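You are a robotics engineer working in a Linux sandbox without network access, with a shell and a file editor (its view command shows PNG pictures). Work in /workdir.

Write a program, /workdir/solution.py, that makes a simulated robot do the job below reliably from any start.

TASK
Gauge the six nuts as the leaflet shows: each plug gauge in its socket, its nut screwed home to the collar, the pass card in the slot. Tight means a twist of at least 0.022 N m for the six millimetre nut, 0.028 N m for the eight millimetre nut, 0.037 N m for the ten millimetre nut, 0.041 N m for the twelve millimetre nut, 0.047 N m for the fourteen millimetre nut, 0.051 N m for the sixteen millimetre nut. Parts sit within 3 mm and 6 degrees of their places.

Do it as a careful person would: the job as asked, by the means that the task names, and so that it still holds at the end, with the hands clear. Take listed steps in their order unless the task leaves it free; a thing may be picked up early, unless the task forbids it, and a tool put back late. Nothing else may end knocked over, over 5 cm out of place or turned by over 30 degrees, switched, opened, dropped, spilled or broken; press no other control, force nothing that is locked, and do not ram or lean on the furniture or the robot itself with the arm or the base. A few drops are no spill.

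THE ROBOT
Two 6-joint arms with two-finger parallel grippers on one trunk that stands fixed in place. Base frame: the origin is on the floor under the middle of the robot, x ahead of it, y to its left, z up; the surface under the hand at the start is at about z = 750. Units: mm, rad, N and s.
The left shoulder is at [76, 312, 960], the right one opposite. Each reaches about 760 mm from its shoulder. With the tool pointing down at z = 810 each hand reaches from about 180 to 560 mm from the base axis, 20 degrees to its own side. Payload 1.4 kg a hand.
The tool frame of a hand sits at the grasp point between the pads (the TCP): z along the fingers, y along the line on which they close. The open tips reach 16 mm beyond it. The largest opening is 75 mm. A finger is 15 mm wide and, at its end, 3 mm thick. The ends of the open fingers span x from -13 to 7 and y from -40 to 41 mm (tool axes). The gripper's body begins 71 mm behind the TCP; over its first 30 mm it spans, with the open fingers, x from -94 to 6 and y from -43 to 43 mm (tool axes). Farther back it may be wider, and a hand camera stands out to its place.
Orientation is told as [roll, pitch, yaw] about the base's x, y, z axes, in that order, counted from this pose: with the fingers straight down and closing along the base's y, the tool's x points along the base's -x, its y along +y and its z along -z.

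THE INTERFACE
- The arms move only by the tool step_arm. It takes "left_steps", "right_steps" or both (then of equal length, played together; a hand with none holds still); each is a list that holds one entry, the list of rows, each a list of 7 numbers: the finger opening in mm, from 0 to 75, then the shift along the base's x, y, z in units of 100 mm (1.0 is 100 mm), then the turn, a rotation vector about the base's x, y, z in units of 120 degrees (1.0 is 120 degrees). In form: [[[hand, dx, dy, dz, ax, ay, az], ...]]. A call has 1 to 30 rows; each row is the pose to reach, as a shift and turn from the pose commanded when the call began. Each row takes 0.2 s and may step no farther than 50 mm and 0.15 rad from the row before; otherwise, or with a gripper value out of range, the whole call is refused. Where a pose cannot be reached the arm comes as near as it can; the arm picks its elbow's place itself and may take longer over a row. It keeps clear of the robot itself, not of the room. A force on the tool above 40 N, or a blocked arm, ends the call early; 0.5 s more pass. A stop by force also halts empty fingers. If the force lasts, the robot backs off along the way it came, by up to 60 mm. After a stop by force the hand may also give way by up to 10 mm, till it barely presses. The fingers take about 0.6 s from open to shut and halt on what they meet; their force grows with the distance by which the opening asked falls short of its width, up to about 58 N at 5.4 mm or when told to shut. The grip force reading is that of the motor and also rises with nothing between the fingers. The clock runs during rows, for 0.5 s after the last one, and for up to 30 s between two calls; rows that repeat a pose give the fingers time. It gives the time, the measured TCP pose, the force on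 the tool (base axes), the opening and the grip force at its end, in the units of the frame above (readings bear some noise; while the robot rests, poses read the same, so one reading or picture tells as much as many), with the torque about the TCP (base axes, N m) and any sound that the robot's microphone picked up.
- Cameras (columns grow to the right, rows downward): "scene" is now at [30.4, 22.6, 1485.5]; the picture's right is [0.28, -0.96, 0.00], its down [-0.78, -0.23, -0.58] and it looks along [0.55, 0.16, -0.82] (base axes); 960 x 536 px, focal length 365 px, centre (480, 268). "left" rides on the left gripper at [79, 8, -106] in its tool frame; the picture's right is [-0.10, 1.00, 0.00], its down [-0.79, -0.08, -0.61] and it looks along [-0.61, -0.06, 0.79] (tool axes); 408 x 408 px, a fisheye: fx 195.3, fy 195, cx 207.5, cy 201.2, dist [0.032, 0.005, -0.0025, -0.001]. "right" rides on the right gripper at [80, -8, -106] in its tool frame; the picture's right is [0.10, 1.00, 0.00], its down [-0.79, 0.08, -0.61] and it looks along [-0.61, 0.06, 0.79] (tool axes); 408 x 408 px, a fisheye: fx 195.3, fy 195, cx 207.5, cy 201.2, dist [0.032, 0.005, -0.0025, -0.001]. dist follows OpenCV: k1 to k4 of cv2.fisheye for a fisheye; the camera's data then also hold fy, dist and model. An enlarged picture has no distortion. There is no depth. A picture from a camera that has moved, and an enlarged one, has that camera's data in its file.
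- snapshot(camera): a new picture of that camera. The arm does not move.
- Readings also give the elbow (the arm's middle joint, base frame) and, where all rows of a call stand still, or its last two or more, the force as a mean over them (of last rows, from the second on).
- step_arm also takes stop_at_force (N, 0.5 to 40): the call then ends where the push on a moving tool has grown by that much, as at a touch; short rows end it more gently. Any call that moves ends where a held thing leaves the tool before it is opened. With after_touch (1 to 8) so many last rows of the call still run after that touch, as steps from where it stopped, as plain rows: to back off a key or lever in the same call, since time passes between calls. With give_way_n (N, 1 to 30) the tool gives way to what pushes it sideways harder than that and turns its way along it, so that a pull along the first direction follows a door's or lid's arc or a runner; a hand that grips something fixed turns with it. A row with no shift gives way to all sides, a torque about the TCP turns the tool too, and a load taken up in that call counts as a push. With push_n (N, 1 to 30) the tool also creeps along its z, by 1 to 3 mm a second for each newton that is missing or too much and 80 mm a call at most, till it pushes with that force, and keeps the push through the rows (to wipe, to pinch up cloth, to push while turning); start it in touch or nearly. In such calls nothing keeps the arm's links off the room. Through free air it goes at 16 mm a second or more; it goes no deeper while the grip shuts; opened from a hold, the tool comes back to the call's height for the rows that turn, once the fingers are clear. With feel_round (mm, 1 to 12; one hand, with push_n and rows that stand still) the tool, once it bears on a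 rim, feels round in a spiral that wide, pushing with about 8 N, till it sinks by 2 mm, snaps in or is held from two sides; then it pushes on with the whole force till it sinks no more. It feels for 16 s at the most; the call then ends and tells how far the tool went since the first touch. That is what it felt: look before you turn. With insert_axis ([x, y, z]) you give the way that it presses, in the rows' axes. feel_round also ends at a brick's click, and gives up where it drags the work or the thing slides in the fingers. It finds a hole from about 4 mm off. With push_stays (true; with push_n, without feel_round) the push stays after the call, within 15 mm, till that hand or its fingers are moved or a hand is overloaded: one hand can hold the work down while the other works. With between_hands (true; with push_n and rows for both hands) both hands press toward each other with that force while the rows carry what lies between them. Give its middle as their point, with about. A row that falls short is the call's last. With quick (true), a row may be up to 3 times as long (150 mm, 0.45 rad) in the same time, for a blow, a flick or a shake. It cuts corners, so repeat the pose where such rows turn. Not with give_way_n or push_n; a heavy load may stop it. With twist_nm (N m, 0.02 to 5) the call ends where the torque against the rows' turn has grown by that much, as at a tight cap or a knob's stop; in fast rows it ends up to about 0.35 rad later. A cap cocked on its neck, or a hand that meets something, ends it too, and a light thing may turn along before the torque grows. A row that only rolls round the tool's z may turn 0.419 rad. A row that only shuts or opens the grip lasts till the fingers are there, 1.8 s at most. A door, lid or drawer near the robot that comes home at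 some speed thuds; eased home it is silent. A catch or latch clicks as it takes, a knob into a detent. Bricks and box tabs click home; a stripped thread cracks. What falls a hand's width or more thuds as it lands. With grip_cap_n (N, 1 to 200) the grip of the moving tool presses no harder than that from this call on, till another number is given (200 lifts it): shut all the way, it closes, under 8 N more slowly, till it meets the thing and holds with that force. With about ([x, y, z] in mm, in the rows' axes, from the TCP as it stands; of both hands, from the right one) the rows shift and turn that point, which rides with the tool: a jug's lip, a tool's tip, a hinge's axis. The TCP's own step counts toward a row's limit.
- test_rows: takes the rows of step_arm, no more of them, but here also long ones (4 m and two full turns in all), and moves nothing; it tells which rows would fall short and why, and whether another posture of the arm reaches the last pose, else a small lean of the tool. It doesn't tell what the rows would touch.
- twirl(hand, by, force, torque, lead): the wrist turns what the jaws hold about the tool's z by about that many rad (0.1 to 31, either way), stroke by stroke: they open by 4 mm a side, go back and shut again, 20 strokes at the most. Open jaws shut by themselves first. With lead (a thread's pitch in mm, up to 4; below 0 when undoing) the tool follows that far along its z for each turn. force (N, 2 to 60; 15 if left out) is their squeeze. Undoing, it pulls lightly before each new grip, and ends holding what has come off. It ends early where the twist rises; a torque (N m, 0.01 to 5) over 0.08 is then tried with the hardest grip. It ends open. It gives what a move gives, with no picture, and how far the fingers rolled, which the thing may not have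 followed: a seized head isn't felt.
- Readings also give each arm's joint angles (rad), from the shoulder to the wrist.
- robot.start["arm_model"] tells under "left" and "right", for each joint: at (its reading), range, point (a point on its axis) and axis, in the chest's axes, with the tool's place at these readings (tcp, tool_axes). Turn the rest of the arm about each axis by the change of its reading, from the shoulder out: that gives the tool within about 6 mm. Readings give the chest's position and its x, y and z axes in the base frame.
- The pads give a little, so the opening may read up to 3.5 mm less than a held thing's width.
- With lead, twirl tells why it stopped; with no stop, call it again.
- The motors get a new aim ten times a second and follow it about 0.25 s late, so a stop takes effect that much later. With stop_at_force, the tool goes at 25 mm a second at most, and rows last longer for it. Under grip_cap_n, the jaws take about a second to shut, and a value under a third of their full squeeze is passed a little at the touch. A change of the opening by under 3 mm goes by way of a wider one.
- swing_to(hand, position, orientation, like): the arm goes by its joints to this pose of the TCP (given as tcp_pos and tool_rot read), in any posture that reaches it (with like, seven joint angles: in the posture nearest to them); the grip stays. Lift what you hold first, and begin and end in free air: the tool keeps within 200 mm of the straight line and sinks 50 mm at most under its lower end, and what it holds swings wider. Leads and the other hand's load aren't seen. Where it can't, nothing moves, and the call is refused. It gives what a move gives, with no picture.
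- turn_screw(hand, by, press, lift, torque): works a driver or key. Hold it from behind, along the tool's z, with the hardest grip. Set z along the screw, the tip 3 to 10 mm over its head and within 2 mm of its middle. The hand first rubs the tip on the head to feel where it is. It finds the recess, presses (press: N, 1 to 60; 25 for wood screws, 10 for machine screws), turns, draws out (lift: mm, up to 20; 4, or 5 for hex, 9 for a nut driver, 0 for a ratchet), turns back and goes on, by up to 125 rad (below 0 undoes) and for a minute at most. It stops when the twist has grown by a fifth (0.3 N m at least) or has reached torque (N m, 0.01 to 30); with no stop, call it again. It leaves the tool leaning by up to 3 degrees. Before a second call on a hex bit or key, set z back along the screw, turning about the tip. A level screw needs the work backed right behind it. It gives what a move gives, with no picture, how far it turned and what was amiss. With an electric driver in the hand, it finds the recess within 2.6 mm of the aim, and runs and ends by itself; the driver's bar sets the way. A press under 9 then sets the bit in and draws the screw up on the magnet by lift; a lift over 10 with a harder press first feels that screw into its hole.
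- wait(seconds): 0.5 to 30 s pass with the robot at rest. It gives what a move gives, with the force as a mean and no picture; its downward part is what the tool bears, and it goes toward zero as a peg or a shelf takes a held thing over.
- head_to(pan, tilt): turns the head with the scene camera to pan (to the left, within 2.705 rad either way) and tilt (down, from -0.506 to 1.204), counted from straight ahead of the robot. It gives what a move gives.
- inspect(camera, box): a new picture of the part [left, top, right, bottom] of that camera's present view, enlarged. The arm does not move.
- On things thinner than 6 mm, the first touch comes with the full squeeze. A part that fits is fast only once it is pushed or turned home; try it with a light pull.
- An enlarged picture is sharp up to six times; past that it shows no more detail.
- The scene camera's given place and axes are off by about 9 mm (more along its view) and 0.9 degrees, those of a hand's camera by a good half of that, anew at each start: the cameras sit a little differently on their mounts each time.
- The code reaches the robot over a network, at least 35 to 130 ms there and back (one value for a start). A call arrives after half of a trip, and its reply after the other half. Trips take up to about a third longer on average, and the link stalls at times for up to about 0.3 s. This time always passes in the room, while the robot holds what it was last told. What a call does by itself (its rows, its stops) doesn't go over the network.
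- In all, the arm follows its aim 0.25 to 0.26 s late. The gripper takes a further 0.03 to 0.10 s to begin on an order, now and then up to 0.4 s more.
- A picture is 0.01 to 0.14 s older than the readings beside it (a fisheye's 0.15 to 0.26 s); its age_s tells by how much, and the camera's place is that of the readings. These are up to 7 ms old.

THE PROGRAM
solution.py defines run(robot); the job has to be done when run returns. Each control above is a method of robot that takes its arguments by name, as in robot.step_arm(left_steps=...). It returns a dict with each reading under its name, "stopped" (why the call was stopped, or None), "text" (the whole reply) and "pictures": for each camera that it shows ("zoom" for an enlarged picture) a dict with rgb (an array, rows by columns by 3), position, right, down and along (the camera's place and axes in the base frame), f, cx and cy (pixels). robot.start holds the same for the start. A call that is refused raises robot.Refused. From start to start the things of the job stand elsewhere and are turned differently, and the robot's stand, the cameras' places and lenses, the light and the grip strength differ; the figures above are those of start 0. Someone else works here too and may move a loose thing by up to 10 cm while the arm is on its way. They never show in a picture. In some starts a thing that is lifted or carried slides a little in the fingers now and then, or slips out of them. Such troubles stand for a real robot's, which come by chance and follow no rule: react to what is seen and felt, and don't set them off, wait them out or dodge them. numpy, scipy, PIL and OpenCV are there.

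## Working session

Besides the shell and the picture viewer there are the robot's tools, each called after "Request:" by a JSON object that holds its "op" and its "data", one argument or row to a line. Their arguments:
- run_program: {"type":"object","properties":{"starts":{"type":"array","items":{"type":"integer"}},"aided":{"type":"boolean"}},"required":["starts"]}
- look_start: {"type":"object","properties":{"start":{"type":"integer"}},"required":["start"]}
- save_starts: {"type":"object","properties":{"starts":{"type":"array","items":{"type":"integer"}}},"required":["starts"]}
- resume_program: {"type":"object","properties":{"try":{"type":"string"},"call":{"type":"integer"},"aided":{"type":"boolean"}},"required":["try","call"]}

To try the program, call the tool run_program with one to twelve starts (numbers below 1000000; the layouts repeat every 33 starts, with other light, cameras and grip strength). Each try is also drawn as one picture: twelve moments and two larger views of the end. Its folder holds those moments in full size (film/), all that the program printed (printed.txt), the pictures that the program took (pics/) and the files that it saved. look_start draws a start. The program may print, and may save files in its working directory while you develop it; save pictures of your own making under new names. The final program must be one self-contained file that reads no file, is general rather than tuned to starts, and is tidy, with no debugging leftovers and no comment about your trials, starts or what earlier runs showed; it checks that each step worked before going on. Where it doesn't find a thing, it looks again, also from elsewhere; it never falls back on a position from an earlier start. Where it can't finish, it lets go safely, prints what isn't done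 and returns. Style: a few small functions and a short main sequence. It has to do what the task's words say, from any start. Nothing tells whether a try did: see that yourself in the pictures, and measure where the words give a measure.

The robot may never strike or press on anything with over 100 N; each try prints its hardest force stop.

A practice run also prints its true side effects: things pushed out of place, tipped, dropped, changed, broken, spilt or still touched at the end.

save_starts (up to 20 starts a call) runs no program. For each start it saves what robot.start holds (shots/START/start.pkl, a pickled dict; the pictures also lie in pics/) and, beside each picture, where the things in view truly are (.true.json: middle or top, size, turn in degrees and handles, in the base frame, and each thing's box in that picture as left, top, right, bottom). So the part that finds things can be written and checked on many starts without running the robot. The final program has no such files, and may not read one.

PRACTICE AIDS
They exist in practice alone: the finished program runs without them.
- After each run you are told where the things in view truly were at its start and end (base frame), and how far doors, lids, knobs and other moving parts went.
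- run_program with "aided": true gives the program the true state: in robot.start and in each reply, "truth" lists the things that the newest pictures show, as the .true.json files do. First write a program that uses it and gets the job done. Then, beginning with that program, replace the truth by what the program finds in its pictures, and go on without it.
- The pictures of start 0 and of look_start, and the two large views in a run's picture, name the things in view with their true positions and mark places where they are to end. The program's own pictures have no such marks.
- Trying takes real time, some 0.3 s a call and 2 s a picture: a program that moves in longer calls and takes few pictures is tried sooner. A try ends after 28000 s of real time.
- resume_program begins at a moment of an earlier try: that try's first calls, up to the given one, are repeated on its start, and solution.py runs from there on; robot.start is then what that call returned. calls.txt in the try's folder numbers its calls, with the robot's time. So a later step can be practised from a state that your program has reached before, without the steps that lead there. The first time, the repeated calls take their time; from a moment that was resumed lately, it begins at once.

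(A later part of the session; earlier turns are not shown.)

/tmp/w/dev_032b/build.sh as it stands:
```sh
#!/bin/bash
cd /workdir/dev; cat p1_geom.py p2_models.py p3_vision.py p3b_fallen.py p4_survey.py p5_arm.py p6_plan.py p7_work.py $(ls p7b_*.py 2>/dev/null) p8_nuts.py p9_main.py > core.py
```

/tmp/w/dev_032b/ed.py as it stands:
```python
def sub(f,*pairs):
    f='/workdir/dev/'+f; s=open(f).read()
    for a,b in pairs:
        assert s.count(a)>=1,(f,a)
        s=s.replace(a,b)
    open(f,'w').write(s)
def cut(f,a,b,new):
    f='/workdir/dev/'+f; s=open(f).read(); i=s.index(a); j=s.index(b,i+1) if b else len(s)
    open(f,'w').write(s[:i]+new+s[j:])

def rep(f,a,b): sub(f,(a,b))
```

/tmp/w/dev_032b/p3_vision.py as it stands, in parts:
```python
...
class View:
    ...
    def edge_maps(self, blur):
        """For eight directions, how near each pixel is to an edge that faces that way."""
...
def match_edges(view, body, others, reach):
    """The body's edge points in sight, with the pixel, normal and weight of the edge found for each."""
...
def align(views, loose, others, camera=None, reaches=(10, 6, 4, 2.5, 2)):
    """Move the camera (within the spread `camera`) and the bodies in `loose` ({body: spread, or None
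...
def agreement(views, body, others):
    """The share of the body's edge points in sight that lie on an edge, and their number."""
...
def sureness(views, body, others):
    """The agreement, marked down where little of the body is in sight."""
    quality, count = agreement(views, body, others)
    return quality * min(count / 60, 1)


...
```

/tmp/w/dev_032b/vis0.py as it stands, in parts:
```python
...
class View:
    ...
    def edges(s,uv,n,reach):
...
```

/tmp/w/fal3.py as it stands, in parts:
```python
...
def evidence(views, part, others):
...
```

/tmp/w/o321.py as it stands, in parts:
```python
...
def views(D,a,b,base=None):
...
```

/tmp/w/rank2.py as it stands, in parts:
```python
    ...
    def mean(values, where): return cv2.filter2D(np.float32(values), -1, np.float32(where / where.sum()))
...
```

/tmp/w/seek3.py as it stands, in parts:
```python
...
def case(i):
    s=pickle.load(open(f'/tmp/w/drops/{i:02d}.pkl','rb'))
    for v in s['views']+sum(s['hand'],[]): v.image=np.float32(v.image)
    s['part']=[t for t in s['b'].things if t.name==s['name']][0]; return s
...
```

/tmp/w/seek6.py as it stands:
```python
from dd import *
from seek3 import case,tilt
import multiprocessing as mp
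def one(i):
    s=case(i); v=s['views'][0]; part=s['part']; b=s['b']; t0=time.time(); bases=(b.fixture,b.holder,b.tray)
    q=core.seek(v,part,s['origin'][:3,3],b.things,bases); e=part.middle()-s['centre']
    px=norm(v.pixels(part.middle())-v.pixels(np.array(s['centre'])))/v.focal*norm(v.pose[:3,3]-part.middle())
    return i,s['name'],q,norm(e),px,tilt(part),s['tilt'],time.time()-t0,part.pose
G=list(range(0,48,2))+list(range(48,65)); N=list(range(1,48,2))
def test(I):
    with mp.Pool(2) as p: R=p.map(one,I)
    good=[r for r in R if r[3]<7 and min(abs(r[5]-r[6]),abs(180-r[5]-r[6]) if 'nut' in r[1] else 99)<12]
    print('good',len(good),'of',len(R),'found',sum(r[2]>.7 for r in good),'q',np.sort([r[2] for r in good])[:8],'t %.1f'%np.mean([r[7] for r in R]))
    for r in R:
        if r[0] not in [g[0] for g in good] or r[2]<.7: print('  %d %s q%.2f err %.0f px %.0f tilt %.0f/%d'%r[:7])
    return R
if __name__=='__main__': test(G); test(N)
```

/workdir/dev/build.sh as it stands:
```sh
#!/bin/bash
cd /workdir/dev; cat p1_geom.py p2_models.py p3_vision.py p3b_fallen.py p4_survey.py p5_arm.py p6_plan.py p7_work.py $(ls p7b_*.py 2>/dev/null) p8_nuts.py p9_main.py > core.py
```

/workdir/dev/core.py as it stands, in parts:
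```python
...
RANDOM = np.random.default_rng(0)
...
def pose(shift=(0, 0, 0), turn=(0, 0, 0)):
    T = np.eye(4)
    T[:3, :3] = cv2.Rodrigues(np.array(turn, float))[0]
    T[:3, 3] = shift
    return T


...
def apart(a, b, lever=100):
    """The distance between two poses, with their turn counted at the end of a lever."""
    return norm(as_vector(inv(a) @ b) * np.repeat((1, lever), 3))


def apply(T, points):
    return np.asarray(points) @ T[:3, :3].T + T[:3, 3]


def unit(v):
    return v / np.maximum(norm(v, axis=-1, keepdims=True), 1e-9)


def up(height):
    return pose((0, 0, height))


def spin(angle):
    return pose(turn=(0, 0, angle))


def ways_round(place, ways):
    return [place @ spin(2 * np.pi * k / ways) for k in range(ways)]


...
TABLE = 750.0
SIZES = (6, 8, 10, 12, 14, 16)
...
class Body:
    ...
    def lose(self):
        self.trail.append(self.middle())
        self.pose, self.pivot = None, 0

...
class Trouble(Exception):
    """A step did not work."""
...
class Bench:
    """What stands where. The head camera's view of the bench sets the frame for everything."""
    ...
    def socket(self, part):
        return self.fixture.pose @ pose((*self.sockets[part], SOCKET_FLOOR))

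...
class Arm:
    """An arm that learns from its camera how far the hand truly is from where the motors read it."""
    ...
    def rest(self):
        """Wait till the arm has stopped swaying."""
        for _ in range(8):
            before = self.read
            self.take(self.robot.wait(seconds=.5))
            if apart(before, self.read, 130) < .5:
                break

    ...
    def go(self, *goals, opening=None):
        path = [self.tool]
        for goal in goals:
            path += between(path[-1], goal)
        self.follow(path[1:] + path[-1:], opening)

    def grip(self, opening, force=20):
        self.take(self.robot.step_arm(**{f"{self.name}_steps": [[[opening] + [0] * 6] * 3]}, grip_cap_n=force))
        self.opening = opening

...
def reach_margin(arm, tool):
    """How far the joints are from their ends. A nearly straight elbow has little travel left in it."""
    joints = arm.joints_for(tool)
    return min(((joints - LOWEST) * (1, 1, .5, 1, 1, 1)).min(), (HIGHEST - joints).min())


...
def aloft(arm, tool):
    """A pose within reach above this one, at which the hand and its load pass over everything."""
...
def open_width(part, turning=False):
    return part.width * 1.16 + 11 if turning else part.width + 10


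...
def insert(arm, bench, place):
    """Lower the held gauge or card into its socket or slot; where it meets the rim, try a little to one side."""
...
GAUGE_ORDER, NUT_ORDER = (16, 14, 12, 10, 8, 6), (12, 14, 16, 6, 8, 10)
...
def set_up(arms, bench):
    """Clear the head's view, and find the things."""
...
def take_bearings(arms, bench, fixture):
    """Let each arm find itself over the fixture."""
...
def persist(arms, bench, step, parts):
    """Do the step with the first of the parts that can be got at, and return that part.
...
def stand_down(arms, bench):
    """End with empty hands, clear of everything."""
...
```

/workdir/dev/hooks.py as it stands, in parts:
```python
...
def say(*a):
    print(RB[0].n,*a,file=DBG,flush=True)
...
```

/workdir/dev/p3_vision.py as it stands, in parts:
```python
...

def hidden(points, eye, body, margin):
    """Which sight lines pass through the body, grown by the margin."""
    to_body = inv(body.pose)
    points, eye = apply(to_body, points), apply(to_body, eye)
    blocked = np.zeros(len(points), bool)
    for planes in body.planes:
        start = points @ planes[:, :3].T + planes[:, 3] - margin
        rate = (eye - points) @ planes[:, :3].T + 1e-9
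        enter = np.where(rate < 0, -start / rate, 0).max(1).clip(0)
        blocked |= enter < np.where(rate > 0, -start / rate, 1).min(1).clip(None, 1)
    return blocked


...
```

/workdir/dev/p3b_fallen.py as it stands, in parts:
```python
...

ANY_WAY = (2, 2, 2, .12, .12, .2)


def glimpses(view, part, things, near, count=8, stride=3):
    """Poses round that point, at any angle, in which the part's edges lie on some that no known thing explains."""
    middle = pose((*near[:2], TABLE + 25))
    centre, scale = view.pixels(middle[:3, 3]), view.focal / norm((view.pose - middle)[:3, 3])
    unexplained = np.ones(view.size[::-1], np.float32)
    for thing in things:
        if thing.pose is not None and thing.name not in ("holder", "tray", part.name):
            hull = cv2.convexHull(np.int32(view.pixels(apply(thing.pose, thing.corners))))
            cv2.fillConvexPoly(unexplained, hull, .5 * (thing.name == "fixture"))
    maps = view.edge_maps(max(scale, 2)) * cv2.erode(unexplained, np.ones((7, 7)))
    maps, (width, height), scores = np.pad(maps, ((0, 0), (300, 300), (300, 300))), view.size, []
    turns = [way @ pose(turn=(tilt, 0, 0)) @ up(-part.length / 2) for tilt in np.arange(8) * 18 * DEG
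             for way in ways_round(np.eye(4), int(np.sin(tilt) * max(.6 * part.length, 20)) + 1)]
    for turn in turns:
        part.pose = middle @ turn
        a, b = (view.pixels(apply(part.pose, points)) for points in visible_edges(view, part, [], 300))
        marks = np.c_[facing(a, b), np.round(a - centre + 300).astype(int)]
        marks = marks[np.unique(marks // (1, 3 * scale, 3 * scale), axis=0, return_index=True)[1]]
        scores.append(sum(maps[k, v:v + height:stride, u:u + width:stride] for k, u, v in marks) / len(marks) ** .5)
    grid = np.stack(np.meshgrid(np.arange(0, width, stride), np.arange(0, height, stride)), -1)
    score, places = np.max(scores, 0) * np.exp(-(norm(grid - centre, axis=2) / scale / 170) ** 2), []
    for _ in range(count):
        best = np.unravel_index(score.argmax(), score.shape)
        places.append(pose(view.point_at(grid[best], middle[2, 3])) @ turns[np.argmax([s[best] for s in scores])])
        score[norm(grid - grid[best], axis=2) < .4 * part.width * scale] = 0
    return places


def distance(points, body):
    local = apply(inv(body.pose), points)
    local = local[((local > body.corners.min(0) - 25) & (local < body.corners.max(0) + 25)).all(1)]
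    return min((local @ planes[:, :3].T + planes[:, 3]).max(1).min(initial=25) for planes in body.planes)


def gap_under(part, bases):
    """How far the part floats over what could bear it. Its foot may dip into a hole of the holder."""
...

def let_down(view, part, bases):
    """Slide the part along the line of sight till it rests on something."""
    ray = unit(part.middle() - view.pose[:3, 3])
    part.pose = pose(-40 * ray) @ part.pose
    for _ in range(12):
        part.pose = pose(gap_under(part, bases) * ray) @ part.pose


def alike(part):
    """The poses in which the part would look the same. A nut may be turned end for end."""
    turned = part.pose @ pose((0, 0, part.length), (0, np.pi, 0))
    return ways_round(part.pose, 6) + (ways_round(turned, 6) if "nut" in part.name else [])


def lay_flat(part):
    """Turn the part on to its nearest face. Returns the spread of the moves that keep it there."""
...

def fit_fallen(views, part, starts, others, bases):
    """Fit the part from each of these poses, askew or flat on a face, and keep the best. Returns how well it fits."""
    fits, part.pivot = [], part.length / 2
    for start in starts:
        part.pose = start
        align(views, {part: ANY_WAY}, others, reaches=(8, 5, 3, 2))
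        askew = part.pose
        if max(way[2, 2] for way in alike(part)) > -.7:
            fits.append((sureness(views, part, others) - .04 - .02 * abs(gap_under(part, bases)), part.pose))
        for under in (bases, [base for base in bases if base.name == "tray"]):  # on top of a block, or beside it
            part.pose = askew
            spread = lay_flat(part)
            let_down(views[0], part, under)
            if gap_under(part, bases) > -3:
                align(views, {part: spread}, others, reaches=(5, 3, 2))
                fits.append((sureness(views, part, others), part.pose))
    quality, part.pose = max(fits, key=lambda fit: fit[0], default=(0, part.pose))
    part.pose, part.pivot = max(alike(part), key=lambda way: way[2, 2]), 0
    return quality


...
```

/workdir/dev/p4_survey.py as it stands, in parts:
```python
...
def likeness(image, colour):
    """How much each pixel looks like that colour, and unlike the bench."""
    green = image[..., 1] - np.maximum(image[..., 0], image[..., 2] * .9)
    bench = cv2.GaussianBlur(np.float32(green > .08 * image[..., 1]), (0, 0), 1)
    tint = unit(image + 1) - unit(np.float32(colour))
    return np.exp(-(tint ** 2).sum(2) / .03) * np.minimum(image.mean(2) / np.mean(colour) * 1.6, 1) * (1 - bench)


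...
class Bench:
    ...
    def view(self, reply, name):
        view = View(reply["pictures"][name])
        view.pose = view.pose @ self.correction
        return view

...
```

View /workdir/pics/a.png

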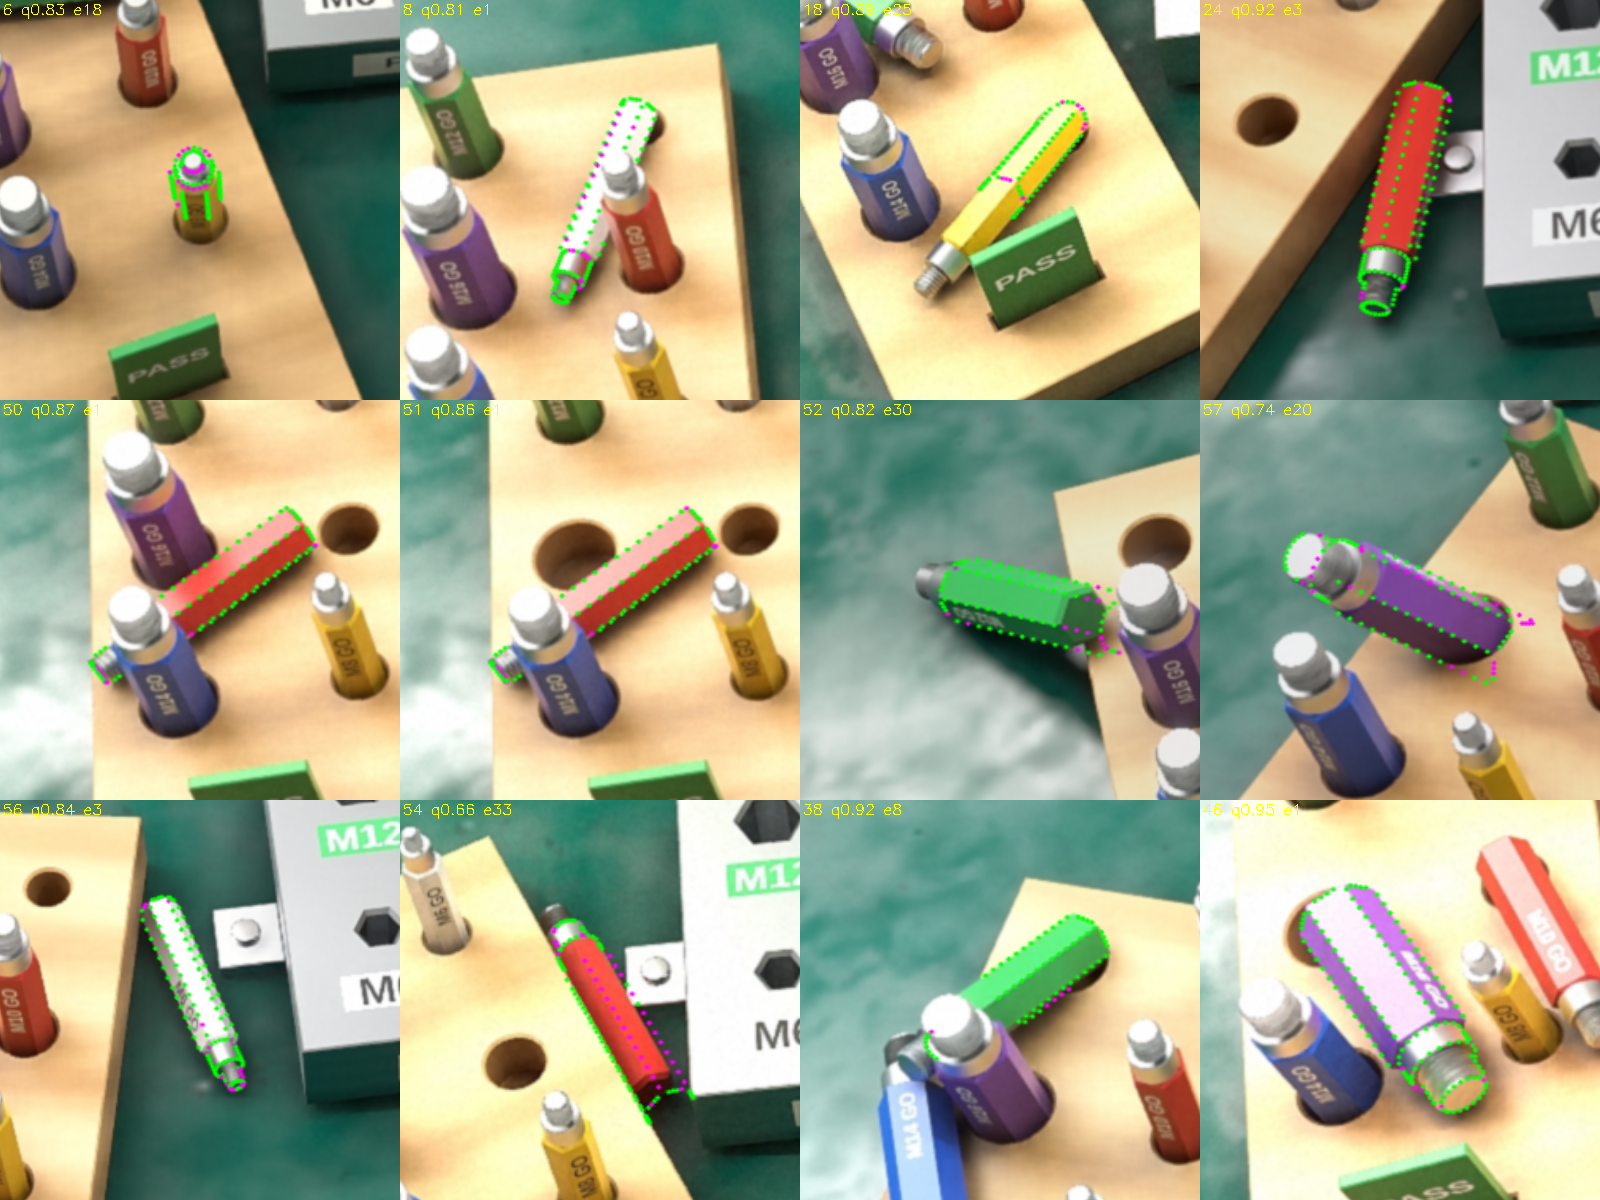

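```bash
cd /workdir/dev; cp p3b_fallen.py /tmp/w/p3b_old.py; python3 - <<'E'
from ed import *
f='p3b_fallen.py'
cut(f,'ANY_WAY = ','    turns = [way @ pose(turn=(tilt','''ANY_WAY = (2, 2, 2, .12, .12, .2)
PAINT = dict(zip(SIZES, ((230, 225, 220), (235, 200, 45), (215, 80, 60), (75, 175, 85), (80, 115, 210),
                         (150, 95, 190))))


def promise(view, part, things, scale):
    """A weight for each pixel: none where a known thing is in sight, most round the paint of a gauge that is sought."""
    free = np.ones(view.size[::-1], np.float32)
    for thing in things:
        if thing.pose is not None and thing.name not in ("holder", "tray", part.name):
            hull = cv2.convexHull(np.int32(view.pixels(apply(thing.pose, thing.corners))))
            cv2.fillConvexPoly(free, hull, .5 * (thing.name == "fixture"))
    free = cv2.erode(free, np.ones((7, 7)))
    if "gauge" not in part.name:
        return free
    paint = cv2.blur(free * tinted(view.image, PAINT[part.size]), (int(5 * scale),) * 2)
    return free * (.3 + cv2.dilate(paint, np.ones((int(20 * scale),) * 2)))


def glimpses(view, part, things, near, count=8, stride=3):
    """Poses round that point, at any angle, in which the part's edges lie on some that no known thing explains."""
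    middle = pose((*near[:2], TABLE + 25))
    centre, scale = view.pixels(middle[:3, 3]), view.focal / norm((view.pose - middle)[:3, 3])
    maps = view.edge_maps(max(scale, 2)) * promise(view, part, things, scale)
    maps, (width, height), scores = np.pad(maps, ((0, 0), (300, 300), (300, 300))), view.size, []
''')
s=open(f).read()
i=s.index('def let_down'); j=s.index('def alike')
s=s[:i]+'''def let_down(view, part, place, bases):
    """Slide the part from that pose along the line of sight till it rests on something."""
    ray = unit(apply(place, (0, 0, part.length / 2)) - view.pose[:3, 3])
    part.pose = pose(-40 * ray) @ place
    for _ in range(12):
        part.pose = pose(gap_under(part, bases) * ray) @ part.pose
    return part.pose


def overhang(part, others):
    """How far the upper half of a part that leans over is from anything to lean on."""
    points, slope = apply(part.pose, part.edges[:, :3]), part.pose[2, 2]
    upper = points[(part.edges[:, 2] / part.length - .5) * np.sign(slope) > -.1]
    gaps = [distance(upper, other) for other in others if other is not part and other.pose is not None]
    return max(min(upper[:, 2].min() - TABLE, *gaps), 0) * (abs(slope) < .75)


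'''+s[j:]
i=s.index('def fit_fallen')
s=s[:i]+'''def evidence(view, part, others):
    """How much of an outline the part explains, less what is missing. Edges that crowd together count once."""
    local, found, _, weight = match_edges(view, part, others, 3)
    pixels, cell = view.pixels(apply(part.pose, local)), 4 * view.focal / norm(view.pose[:3, 3] - part.middle())
    _, index, counts = np.unique(pixels // cell, axis=0, return_inverse=True, return_counts=True)
    hits = (norm(pixels - found, axis=1) < 1.2) * weight
    return ((hits - .4) / counts[index.ravel()]).sum() / (part.length / 2 + part.width)


def resting_fits(views, part, starts, others, bases):
    """Fit the part from each of these poses, askew and flat on a face. Yields each fit's merit and pose."""
    def merit():
        return np.mean([evidence(view, part, others) for view in views])

    for start in starts:
        part.pose = start
        align(views, {part: ANY_WAY}, others, reaches=(8, 5, 3, 2))
        askew = part.pose
        if max(way[2, 2] for way in alike(part)) > -.7:
            yield merit() - .04 - .02 * abs(gap_under(part, bases)) - .01 * overhang(part, others), askew
        for under in (bases, [base for base in bases if base.name == "tray"]):  # on top of a block, or beside it
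            before, part.pose = part.pose, askew
            spread = lay_flat(part)
            if apart(before, let_down(views[0], part, part.pose, under)) > 2 and gap_under(part, bases) > -3:
                align(views, {part: spread}, others, reaches=(5, 3, 2))
                yield merit(), part.pose


def lookalikes(view, part, place, bases, count=40):
    """Random resting poses in which the part would cover about the same pixels."""
    half = part.length / 2
    ray = unit(apply(inv(place @ up(half)), view.pose[:3, 3]))
    hinge = unit(np.cross((0, 0, 1), ray))
    moves = [up(half + shift) @ pose(turn=ray * veer) @ pose(turn=hinge * tilt) @ spin(roll) @ up(-half)
             for shift, veer, tilt, roll in RANDOM.uniform(-1, 1, (count, 4)) * (half / 2, .15, np.pi, .5)]
    return [let_down(view, part, place @ move, bases) for move in moves]


def fit_fallen(views, part, starts, others, bases, rounds):
    """Fit the part from these poses, then for some rounds from others like the best."""
    best, part.pivot = (-np.inf, starts[0]), part.length / 2
    for turn in range(rounds + 1):
        starts = lookalikes(views[-1], part, best[1], bases) if turn else starts
        leader = max([*resting_fits(views, part, starts, others, bases)] or [best], key=lambda fit: fit[0])
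        rolled = ways_round(let_down(views[-1], part, leader[1], bases), 18)[:3]
        best = max(best, leader, *resting_fits(views, part, rolled, others, bases), key=lambda fit: fit[0])
    part.pose, part.pivot = best[1], 0
    part.pose = max(alike(part), key=lambda way: way[2, 2])


def seek(view, part, near, things, bases):
    """Find the part round that point, however it lies. Returns how well it fits."""
    places = [let_down(view, part, place, bases) for place in glimpses(view, part, things, near)]
    fit_fallen([view], part, [way for place in places for way in ways_round(place, 18)[:3]], things, bases, 5)
    return sureness([view], part, things)


def refit_fallen(views, head, part, others, bases):
    """Fit the part to a hand's views and the head's together. Returns how well it fits the hand's."""
    believed, ray = part.pose, unit(part.middle() - head.pose[:3, 3])
    starts = [pose(ray * depth) @ believed @ spin(roll) for depth, roll in product((0, 6, 12, 18, -5), (0, .35, -.35))]
    fit_fallen([*views, head], part, starts, others, bases, 1)
    part.pose = min(alike(part), key=lambda way: apart(way, believed))
    return agreement(views, part, others)[0]


'''
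open(f,'w').write(s)
rep('p3_vision.py','def hidden(points','''def tinted(image, colour):
    """How much each pixel has that colour, however bright it is."""
    return np.exp(-((unit(image + 1) - unit(np.float32(colour))) ** 2).sum(2) / .03)


def hidden(points''')
rep('p4_survey.py','''    tint = unit(image + 1) - unit(np.float32(colour))
    return np.exp(-(tint ** 2).sum(2) / .03) * np.minimum(''','''    return tinted(image, colour) * np.minimum(''')
E
./build.sh; sed -n 1,40p p3b_fallen.py; cat /tmp/w/d1.py /tmp/w/d2.py | head -60; grep -n "hand" /tmp/w/*.py | grep -v "in_hand\|hand_pose\|on_hand\|solution" | head -20; cat h_rec.py hooks.py
```

```text
# ---------------------------------------------------------------- finding a part that has fallen

ANY_WAY = (2, 2, 2, .12, .12, .2)
PAINT = dict(zip(SIZES, ((230, 225, 220), (235, 200, 45), (215, 80, 60), (75, 175, 85), (80, 115, 210),
                         (150, 95, 190))))


def promise(view, part, things, scale):
    """A weight for each pixel: none where a known thing is in sight, most round the paint of a gauge that is sought."""
    free = np.ones(view.size[::-1], np.float32)
    for thing in things:
        if thing.pose is not None and thing.name not in ("holder", "tray", part.name):
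            hull = cv2.convexHull(np.int32(view.pixels(apply(thing.pose, thing.corners))))
            cv2.fillConvexPoly(free, hull, .5 * (thing.name == "fixture"))
    free = cv2.erode(free, np.ones((7, 7)))
    if "gauge" not in part.name:
        return free
    paint = cv2.blur(free * tinted(view.image, PAINT[part.size]), (int(5 * scale),) * 2)
    return free * (.3 + cv2.dilate(paint, np.ones((int(20 * scale),) * 2)))


def glimpses(view, part, things, near, count=8, stride=3):
    """Poses round that point, at any angle, in which the part's edges lie on some that no known thing explains."""
    middle = pose((*near[:2], TABLE + 25))
    centre, scale = view.pixels(middle[:3, 3]), view.focal / norm((view.pose - middle)[:3, 3])
    maps = view.edge_maps(max(scale, 2)) * promise(view, part, things, scale)
    maps, (width, height), scores = np.pad(maps, ((0, 0), (300, 300), (300, 300))), view.size, []
    turns = [way @ pose(turn=(tilt, 0, 0)) @ up(-part.length / 2) for tilt in np.arange(8) * 18 * DEG
             for way in ways_round(np.eye(4), int(np.sin(tilt) * max(.6 * part.length, 20)) + 1)]
    for turn in turns:
        part.pose = middle @ turn
        a, b = (view.pixels(apply(part.pose, points)) for points in visible_edges(view, part, [], 300))
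        marks = np.c_[facing(a, b), np.round(a - centre + 300).astype(int)]
        marks = marks[np.unique(marks // (1, 3 * scale, 3 * scale), axis=0, return_index=True)[1]]
        scores.append(sum(maps[k, v:v + height:stride, u:u + width:stride] for k, u, v in marks) / len(marks) ** .5)
    grid = np.stack(np.meshgrid(np.arange(0, width, stride), np.arange(0, height, stride)), -1)
    score, places = np.max(scores, 0) * np.exp(-(norm(grid - centre, axis=2) / scale / 170) ** 2), []
    for _ in range(count):
        best = np.unravel_index(score.argmax(), score.shape)
        places.append(pose(view.point_at(grid[best], middle[2, 3])) @ turns[np.argmax([s[best] for s in scores])])
from dd import *
def last(run,st,k=-1):
    tags=sorted([os.path.basename(f)[3:-4] for f in glob.glob(rundir(run,st)+'/ck_review*.pkl')],key=lambda t:int(t[6:]))
    return restore(RB(),run,tags[k],st)
if __name__=='__main__':
  for st in (298,297,306,307):
    b,A=last(33,st)
    for part in b.fallen:
        things=b.obstacles(part); G=toppled_grips(A,part,things)
        print(st,part.name,part.middle(),part.pose[:3,2],len(G),[(round(g[0],1),g[1].name) for g in G[:3]])
        print('  without nuts',len(toppled_grips(A,part,[t for t in things if 'nut' not in t.name])), 'nothing',len(toppled_grips(A,part,things[-1:])))
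        spot=free_spot(b,things); print('  spot',spot[:3,3],[(t.name,round(distance(apply(spot,ngon(30,5)),t))) for t in b.bases])
        for m,a,g,s in G[:3]: print('   passable',passable(a,s@g))
from d1 import *
import pickle
# offline seek on the logged close-ups of run 33
for st in (300,302,314,298,299,306):
    log=loadlog(33,st)
    S=[l.split() for l in open(rundir(33,st)+'/dbg.txt') if 'SEEK' in l and 'gauge' in l]
    tags=sorted(int(os.path.basename(f)[9:-4]) for f in glob.glob(rundir(33,st)+'/ck_review*.pkl'))
    for l in S[:1]+S[2:3]+S[-1:]:
        n=int(l[0]); tag=min(t for t in tags if t>=n); b,A=restore(RB(),33,f'review{tag}',st)
        part=b.gauges[int(l[2][1:])]; v=b.view(log[n][2],'zoom'); t0=time.time()
        near=np.array([float(l[4][1:]),float(l[5][:-1])])
        q=seek(v,part,near,b.things,b.bases)
        print(st,n,'old',l[6],'q%.2f'%q,part.middle(),'tilt %.0f'%(np.arccos(part.pose[2,2])/DEG),' '.join(l[12:]),'%.0fs'%(time.time()-t0),end=' ')
        for step in range(4):
            if not part.toppled(): break
            o=next(raising_options(A,b,part),None)
            if o is None: print('NONE',end=''); break
            m,a,g,src,t=o; print(a.name[0],'m%.0f'%m,'up' if t[2,2]>.9 else 'lying',end='; '); part.pose=t
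        print(flush=True)
/tmp/w/core_027.py:200:    """One finger in the tool's frame, with the hand shut."""
/tmp/w/core_027.py:627:    """An arm that learns from its camera how far the hand truly is from where the motors read it."""
/tmp/w/core_027.py:697:        """An enlarged picture from the hand's camera, of so many pixels each side of the point."""
/tmp/w/core_027.py:709:        """Find how the camera sits on the hand from the half open fingers."""
/tmp/w/core_027.py:809:def hand_cloud(arm, opening):
/tmp/w/core_027.py:821:    points = apply(tool, hand_cloud(arm, opening))
/tmp/w/core_027.py:836:# two grips on opposite halves of the card, leaning so far that the hands stay apart
/tmp/w/core_027.py:850:    """The best of these poses of the part to have the hand at, with a merit in mm of room."""
/tmp/w/core_027.py:862:    """A pose within reach above this one, at which the hand and its load pass over everything."""
/tmp/w/core_027.py:894:# ---------------------------------------------------------------- seeing from the hand
/tmp/w/core_027.py:948:            raise Trouble(f"the {arm.held.name} is not in the hand")
/tmp/w/core_027.py:1044:    """Let the spring of the arm relax, then open the hand."""
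/tmp/w/core_027.py:1051:def hand_over(giver, taker, bench):
/tmp/w/core_027.py:1063:            raise Trouble("the card is not seen by the other hand")
/tmp/w/core_027.py:1112:    """Get clear after a mishap, keeping a part that is still in the hand."""
/tmp/w/core_027.py:1157:    def hand(height, turn):
/tmp/w/core_027.py:1160:    travel(arm, hand(0, SWEEP))
/tmp/w/core_027.py:1163:        arm.settle(hand(12, SWEEP), 2)
/tmp/w/core_027.py:1165:        arm.settle(hand(5, SWEEP), 1)
/tmp/w/core_027.py:1166:        lower(arm, hand(-3, SWEEP), 3.5, 11)
"""Practice harness: lets a gauge and its nut fall, and has the program recover them."""
import hooks
from hooks import *
def let_fall(arms,bench,part,R):
    if part in bench.holes: arm,_=fetch(arms,bench,part,GAUGE_GRIPS,[part.pose]+ways_round(bench.socket(part),6))
    else:
        h=max(.6*part.length,15); arm,_=fetch(arms,bench,part,(h,h+3,h+6),ways_round(part.pose,6))
    high=up(-R.uniform(0,40))@aloft(arm,arm.tool)
    for _ in range(30):
        a=R.uniform(0,7); size=R.uniform(.1,.3) if part in bench.holes else R.uniform(.3,.6)
        top=pose(high[:3,3]+np.r_[R.normal(size=2)*5,0],size*np.r_[np.cos(a),np.sin(a),0])@pose(-high[:3,3])@high
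        if reach_margin(arm,top)>.08: break
    arm.go(top); arm.grip(open_width(part)); arm.rest()
    part.lose(); arm.held=None
    park(arm)
def start_only(arms,bench,nut):
    gauge,sweep=bench.gauges[nut.size],(-SWEEP,0,SWEEP)
    height,targets=max(.6*nut.length,15),ways_round(gauge.pose@up(COLLAR_TOP),24)
    if nut not in bench.fitted:
        arm,target=fetch(arms,bench,nut,(height,height+3,height+6),targets,sweep,gauge)
        start_thread(arm,bench,gauge,heading_of(target))
def main(rb):
    R=np.random.default_rng(int(abs(rb.start['left_tcp_pos'][0]*100+rb.start['right_tcp_pos'][1]*1000))+SEED)
    bench,arms=Bench(rb),[Arm(rb,'left'),Arm(rb,'right')]
    set_up(arms,bench); take_bearings(arms,bench,bench.fixture)
    size=int(R.choice(SIZES)); gauge,nut=bench.gauges[size],bench.nuts[size]
    parts=[gauge]+[bench.gauges[s] for s in GAUGE_ORDER if s!=size]
    for part,step,parts in ((gauge,seat_gauge,parts),(nut,start_only,[nut])):
        try:
            let_fall(arms,bench,part,R); print(rb.n,'dropped',part.name)
            while part in parts:
                done=core.persist(arms,bench,step,parts); parts.remove(done); print(rb.n,'done',done.name)
        except Trouble as e:
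            print(rb.n,'STOP',e); break
    stand_down(arms,bench)
SEED=1
"""Development logging: wraps functions of core."""
from dev import *
import traceback, functools
DBG=open('dbg.txt','w'); RB=[None]; PICS=[True]; ARMS=[]
def say(*a):
    print(RB[0].n,*a,file=DBG,flush=True)
def f1(v): return '['+' '.join('%.1f'%x for x in v)+']'
def miss(a,goal):
    v=as_vector(a.tool@inv(goal)); return f1(np.r_[(a.tool-goal)[:3,3],v[3:]/DEG])
def tname(part):
    n=part.name
    if 'gauge' in n: return NAMES[int(n[1:].split()[0])]+' plug'
    if 'nut' in n: return WORDS[int(n[1:].split()[0])]+' milli'
    return 'pass card' if 'card' in n else n
def tru(part):
    for t in getattr(RB[0],'truth',[]):
        if t['name'].startswith(tname(part)) or (' ' not in part.name or 'card' in part.name) and tname(part) in t['name']: return f"true {t['centre']} yaw {t['yaw']} tilt {t.get('tilt')}"
    return ''
def hook(owner,name):
    def deco(f):
        orig=getattr(owner,name)
        @functools.wraps(orig)
        def g(*a,**k): return f(orig,*a,**k)
        setattr(owner,name,g)
    return deco
@hook(core,'sight')
def _(o,arm,bench,base,point,*a,**k):
    before=arm.tool; ih=arm.in_hand
    try: V=o(arm,bench,base,point,*a,**k)
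    except Trouble as e: say('  sight FAILED',e); raise
    others=bench.things+arm.fingers
    say('  sight',arm.name[0],base and base.name,f1(vec(inv(before)@arm.tool)),base and 'q%.2f n%d'%agreement(V,base,others))
    if PICS[0]:
        for i,v in enumerate(V): show(RB[0],v,[t for t in bench.things if t.pose is not None]+arm.fingers,others,'ab'[i])
    return V
@hook(core,'refit')
def _(o,views,part,*a,**k):
    before=part.pose; q=o(views,part,*a,**k)
    say('    refit',part.name,'q%.2f'%q,f1(vec(up(-part.pivot)@inv(before)@part.pose@up(part.pivot))),'at',f1(apply(part.pose,(0,0,part.length/2))),tru(part)); return q
@hook(core.Arm,'settle')
def _(o,arm,goal,within,*a,**k):
    n=RB[0].n; r=o(arm,goal,within,*a,**k); say('  settle',RB[0].n-n,miss(arm,goal),'trim',f1(arm.trim*1e3)); return r
@hook(core.Arm,'grip')
def _(o,arm,*a,**k):
    b=arm.tool; o(arm,*a,**k); say('  grip',a,'gap',arm.gap,miss(arm,b))
@hook(core.Arm,'take')
def _(o,arm,reply):
    arm.reply=reply; o(arm,reply)
    L=[l for l in reply['text'].split('\n') if not l.startswith(('t:','left_','right_','chest','head','left joints','right joints'))] if reply is not RB[0].start else []
    if L or reply.get('stopped'): say('  TEXT',reply.get('stopped'),L)
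@hook(core,'rise')
def _(o,arm,h,*a,**k):
    g=up(h)@arm.tool; o(arm,h,*a,**k); say('  rise',round(h),miss(arm,g),'gap',arm.gap)
@hook(core,'lower')
def _(o,arm,goal,*a,**k):
    n=RB[0].n; r=o(arm,goal,*a,**k); say('  lower',RB[0].n-n,miss(arm,goal),'lag',f1((arm.aim-arm.read)[:3,3])); return r
@hook(core,'choose_grip')
def _(o,arms,part,*a,**k):
    n=RB[0].n; r=o(arms,part,*a,**k); g=r[1]
    say('PLAN',part.name,r[0].name,'lean %.0f'%(np.arccos(-g[2,2])/DEG),'h %.0f'%apply(g,GRIP)[2],'calls',RB[0].n-n,'t',r[0].reply['t'],'target up %.1f'%r[2][2,2],'down %.2f'%-(part.pose@g)[2,2]); return r
@hook(core,'persist')
def _(o,arms,bench,step,parts):
    ARMS[:]=arms; checkpoint(RB[0],parts[0].name.replace(' ','')[:5],(bench,arms)); return o(arms,bench,step,parts)
def where(part): return None if part.pose is None else f1(part.middle())+' tilt %.0f'%(np.arccos(np.clip(part.pose[2,2],-1,1))/DEG)
@hook(core,'seek')
def _(o,view,part,near,*a):
    t0=time.process_time(); q=o(view,part,near,*a); say('  SEEK',part.name,f1(near),'q%.2f'%q,where(part),tru(part),'%.0fs'%(time.process_time()-t0))
    show(RB[0],view,[part],a[0],'seek'); return q
@hook(core,'refit_fallen')
def _(o,views,head,part,others,bases):
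    before=part.pose; q=o(views,head,part,others,bases); say('    REFIT_FALLEN',part.name,'q%.2f'%q,f1(vec(inv(before)@part.pose)),where(part),tru(part))
    show(RB[0],views[1],[part],others,'fal'); return q
@hook(core,'put_down')
def _(o,arm,bench,place,*a):
    part=arm.held; o(arm,bench,place,*a); say('PUT_DOWN',part.name,'wanted',f1(apply(place,(0,0,part.length/2))),where(part),tru(part))
def session(main):
    def run(robot):
        rb=RB[0]=Log(robot); t0=time.time()
        try: main(rb)
        except Exception as e: say(traceback.format_exc()); print('EXC',rb.n,repr(e))
        finally: rb.save(); print('calls',rb.n,'real',round(time.time()-t0))
    return run
class Replay:
    """Feeds the logged replies of a run again."""
    Refused=Exception
    def __init__(s,run,start,first=0): s.log=loadlog(run,start); s.start=s.log[0][2]; s.n=0; s.first=first
    def __getattr__(s,n):
        def f(**k):
            s.n+=1; name,_,r=s.log[s.n-s.first]
            assert name==n,(s.n,name,n)
            if r.get('truth'): s.truth=r['truth']
            return r
        if n=='truth': return []
        return f
@hook(core,'stroke')
def _(o,arm,nut,arc,careful):
    gaps=[]; f=arm.follow
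    def g(*a,**k): f(*a,**k); gaps.append((arm.gap,miss(arm,a[0][-1]),arm.reply[arm.name+'_torque'][2]))
    arm.follow=g
    try: r=o(arm,nut,arc,careful)
    finally: del arm.follow
    say('  stroke',int(careful),'start',gaps[0][1],'end',gaps[-1][1],[x[0] for x in gaps[1:]],[x[2] for x in gaps[1:]],r); return r
for name in ('thread_left','is_caught'):
    @hook(core,name)
    def _(o,*a,name=name,**k):
        r=o(*a,**k); say(' ',name.upper(),round(float(r),2)); return r
def slot(tag):
    k=0
    while True:
        try: os.mkdir(f'/tmp/slot_{tag}_{k}'); return k
        except FileExistsError: k+=1
@hook(core,'withdraw')
def _(o,arm):
    if arm.name=='right':
        say('WITHDRAW',[(t['name'][:9],t['centre'],t['yaw'],t.get('tilt')) for t in getattr(RB[0],'truth',[])])
    o(arm)
def _print(*a): print(RB[0].n,*a); say(*a)
core.print=_print
@hook(core.Bench,'review')
def _(o,b,held):
    o(b,held); checkpoint(RB[0],'review%d'%RB[0].n,(b,ARMS)) if ARMS else 0
    for t in b.things: say('   review',t.name,'FALLEN' if t in b.fallen else '',where(t),tru(t))

globals().update({k:v for k,v in vars(core).items() if callable(v) and k!='print'})
```

```bash
cd /workdir/dev; python3 - <<'E'
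from ed import *
rep('p3b_fallen.py','''            before, part.pose = part.pose, askew
            spread = lay_flat(part)
            if apart(before, let_down(views[0], part, part.pose, under)) > 2 and gap_under(part, bases) > -3:
''','''            part.pose = askew
            spread = lay_flat(part)
            let_down(views[-1], part, part.pose, under)
            if gap_under(part, bases) > -3:
''')
E
./build.sh; cd /tmp/w; cat > seek11.py <<'E'
from seek6 import *
if __name__=='__main__': test(eval(sys.argv[1]))
E
time OMP_NUM_THREADS=1 python3 seek11.py "[1,3,5,7,9,11,2,4]"; cat /workdir/dev/dev.py; python3 - <<'E'
import sys; sys.path.insert(0,'/tmp/w')
from seek3 import *
s=case(2); print(s.keys(), len(s['hand']), [len(h) for h in s['hand']])
E
```

```text
good 8 of 8 found 8 q [0.82 0.84 0.85 0.86 0.86 0.89 0.89 0.89] t 11.2
import sys,os,copy; sys.path.insert(0,'/workdir/dev')
from tools import *
class Log:
    def __init__(s,robot): s.robot=robot; s.log=[('start',{},robot.start)]; s.start=robot.start; s.Refused=robot.Refused; s.n=0; s.truth=[]
    def __getattr__(s,n):
        def f(**k):
            s.n+=1
            r=getattr(s.robot,n)(**k); s.log.append((n,k,{a:b for a,b in r.items() if a!='pictures' or n in('inspect','snapshot')})); s.last=r
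            if r.get('truth'): s.truth=r['truth']
            return r
        return f
    def save(s): pickle.dump(s.log,open('log.pkl','wb'))
class P(pickle.Pickler):
    def persistent_id(s,o): return "robot" if type(o).__name__ in ("Log","Replay") else None
def checkpoint(rb,name,state):
    P(open(f'ck_{name}.pkl','wb')).dump((rb.n,state)); open('ck.txt','a').write(f'{name} {rb.n}; ')
def restore(rb,run,name,start=None):
    u=pickle.Unpickler(open(rundir(run,start)+f'/ck_{name}.pkl','rb')); u.persistent_load=lambda k:rb
    rb.n,state=u.load(); return state
def show(rb,view,bodies,others,tag=''):
    im=draw(view,bodies,others,1.5,True); cv2.putText(im,f'{rb.n} {tag}',(2,14),0,.5,(0,255,255),1); cv2.imwrite(f'v{rb.n:04d}{tag}.jpg',im)
def truth(rb,word):
    for t in rb.truth:
        if word in t['name']: return t
def fix(rb,b,arm,anchors,point,wide=False,loose={},half=45):
    point=np.array(point,float); others=b.things+arm.fingers; before=arm.tool; was={k:k.pose for k in loose}
    V=[arm.view(point-(0,0,45),105)]
    if not wide: V.append(arm.view(point,half))
    if wide: V[0].pose=inv(search(V[0],anchors,others,V[0].pose,[8,8,8,.05,.05,.05]))@V[0].pose
    align(V,dict.fromkeys(anchors),others,(6,6,6,.04,.04,.04))
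    arm.learn(V[0].pose@inv(V[0].on_hand))
    was={k:k.pose for k in loose}
    if loose: align(V[-1:],loose,others)
    print(rb.n,'fix',vec(inv(before)@arm.tool),[round(float(agreement(V,a,others)[0]),2) for a in [anchors[0],*loose]],*[vec(inv(was[k])@k.pose) for k in loose])
    if arm.held in loose: arm.in_hand=inv(arm.tool)@arm.held.pose
    for i,v in enumerate(V): show(rb,v,anchors+list(loose)+arm.fingers,others,'ab'[i])
    return V
def rep(rb,arm,tag,goal):
    L=[l for l in arm.reply['text'].split('\n') if not l.startswith(('t:','left_','right_','chest','head','left joints','right joints'))]
    print(rb.n,tag,'miss',vec(pose(-goal[:3,3])@arm.tool@inv(goal)@pose(goal[:3,3])),'F',arm.force,'Mz',arm.reply[arm.name+'_torque'][2],'gap',arm.gap,arm.reply['stopped'] or '',L or '')
dict_keys(['st', 'k', 'name', 'b', 'A', 'views', 'hand', 'centre', 'tilt', 'yaw', 'origin', 'part']) 2 [2, 2]
real	0m46.410s
user	1m28.478s
sys	0m0.648s
```

```bash
cd /workdir/dev; cat > h_rec2.py <<'E'
"""Practice harness: the whole flow without the screwing home; a gauge and two nuts are let fall."""
import hooks
from hooks import *
from h_rec import start_only
def main(rb):
    R=np.random.default_rng(int(abs(rb.start['left_tcp_pos'][0]*100+rb.start['right_tcp_pos'][1]*1000))+SEED)
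    bench,arms=Bench(rb),[Arm(rb,'left'),Arm(rb,'right')]
    doomed=[bench.gauges[int(R.choice(SIZES))]]+[bench.nuts[int(s)] for s in R.choice(SIZES,2,replace=False)]
    pick=core.pick
    def pick2(arm,bench,part,grip):
        pick(arm,bench,part,grip)
        if part not in doomed: return
        doomed.remove(part)
        high=up(-R.uniform(0,40))@aloft(arm,arm.tool); arm.go(high)
        if R.uniform()<.25:
            far=aloft(arm,arm.tool); far[:2,3]+=R.uniform(.2,.7)*(bench.socket(bench.gauges[part.size])-far)[:2,3]
            if reach_margin(arm,far)>.08: high=far
        for _ in range(30):
            a=R.uniform(0,7); size=R.uniform(.05,.25) if part in bench.holes else R.uniform(.25,.5)
            top=pose(high[:3,3]+np.r_[R.normal(size=2)*4,0],size*np.r_[np.cos(a),np.sin(a),0])@pose(-high[:3,3])@high
            if reach_margin(arm,top)>.08: break
        arm.go(top); arm.grip(open_width(part)); arm.rest()
        part.lose(); arm.held=None
        raise Trouble('DROPPED '+part.name)
    core.pick=pick2
    set_up(arms,bench); take_bearings(arms,bench,bench.fixture)
    for step,parts in ((seat_gauge,[bench.gauges[s] for s in GAUGE_ORDER]),(start_only,[bench.nuts[s] for s in NUT_ORDER])):
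        parts=[p for p in parts if step is seat_gauge or bench.gauges[p.size] in bench.fitted]
        while parts:
            try: done=core.persist(arms,bench,step,parts); parts.remove(done); say('done',done.name)
            except Trouble as e:
                print(rb.n,'STOP',e); parts.pop(0); stand_down(arms,bench)
    stand_down(arms,bench)
    print('missing',[p.name for p in bench.parts[1:] if p not in bench.fitted])
SEED=1
E
cat pack.py
```

```text
"""Packs core and the logging hooks into one self-contained development solution."""
import sys
out=['import sys, types','SOURCES = {}']
extra=sys.argv[1:]
for m in ('core','mont','tools','dev','hooks',*extra):
    s=open(f'/workdir/dev/{m}.py').read().replace("sys.path.insert(0,'/workdir/dev')","pass")
    out.append(f'SOURCES[{m!r}] = {s!r}')
out.append('''for name, source in SOURCES.items():
    module = sys.modules[name] = types.ModuleType(name)
    exec(compile(source, name, "exec"), module.__dict__)
import core, hooks
hooks.PICS[0] = False
run = hooks.session(%s)
'''%(f'sys.modules[{extra[-1]!r}].main' if extra else 'core.run'))
open('/workdir/solution.py','w').write('\n'.join(out))
```

```bash
cd /workdir/dev; python3 pack.py h_rec h_rec2; cd /workdir; python3 -c "import solution; print(solution.run)"; rm -f dbg.txt; cd /tmp/w; (OMP_NUM_THREADS=1 nohup python3 seek6.py > seek6.out 2>&1 &)
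```

```text
<function session.<locals>.run at 0x7f7fc59ca980>
```

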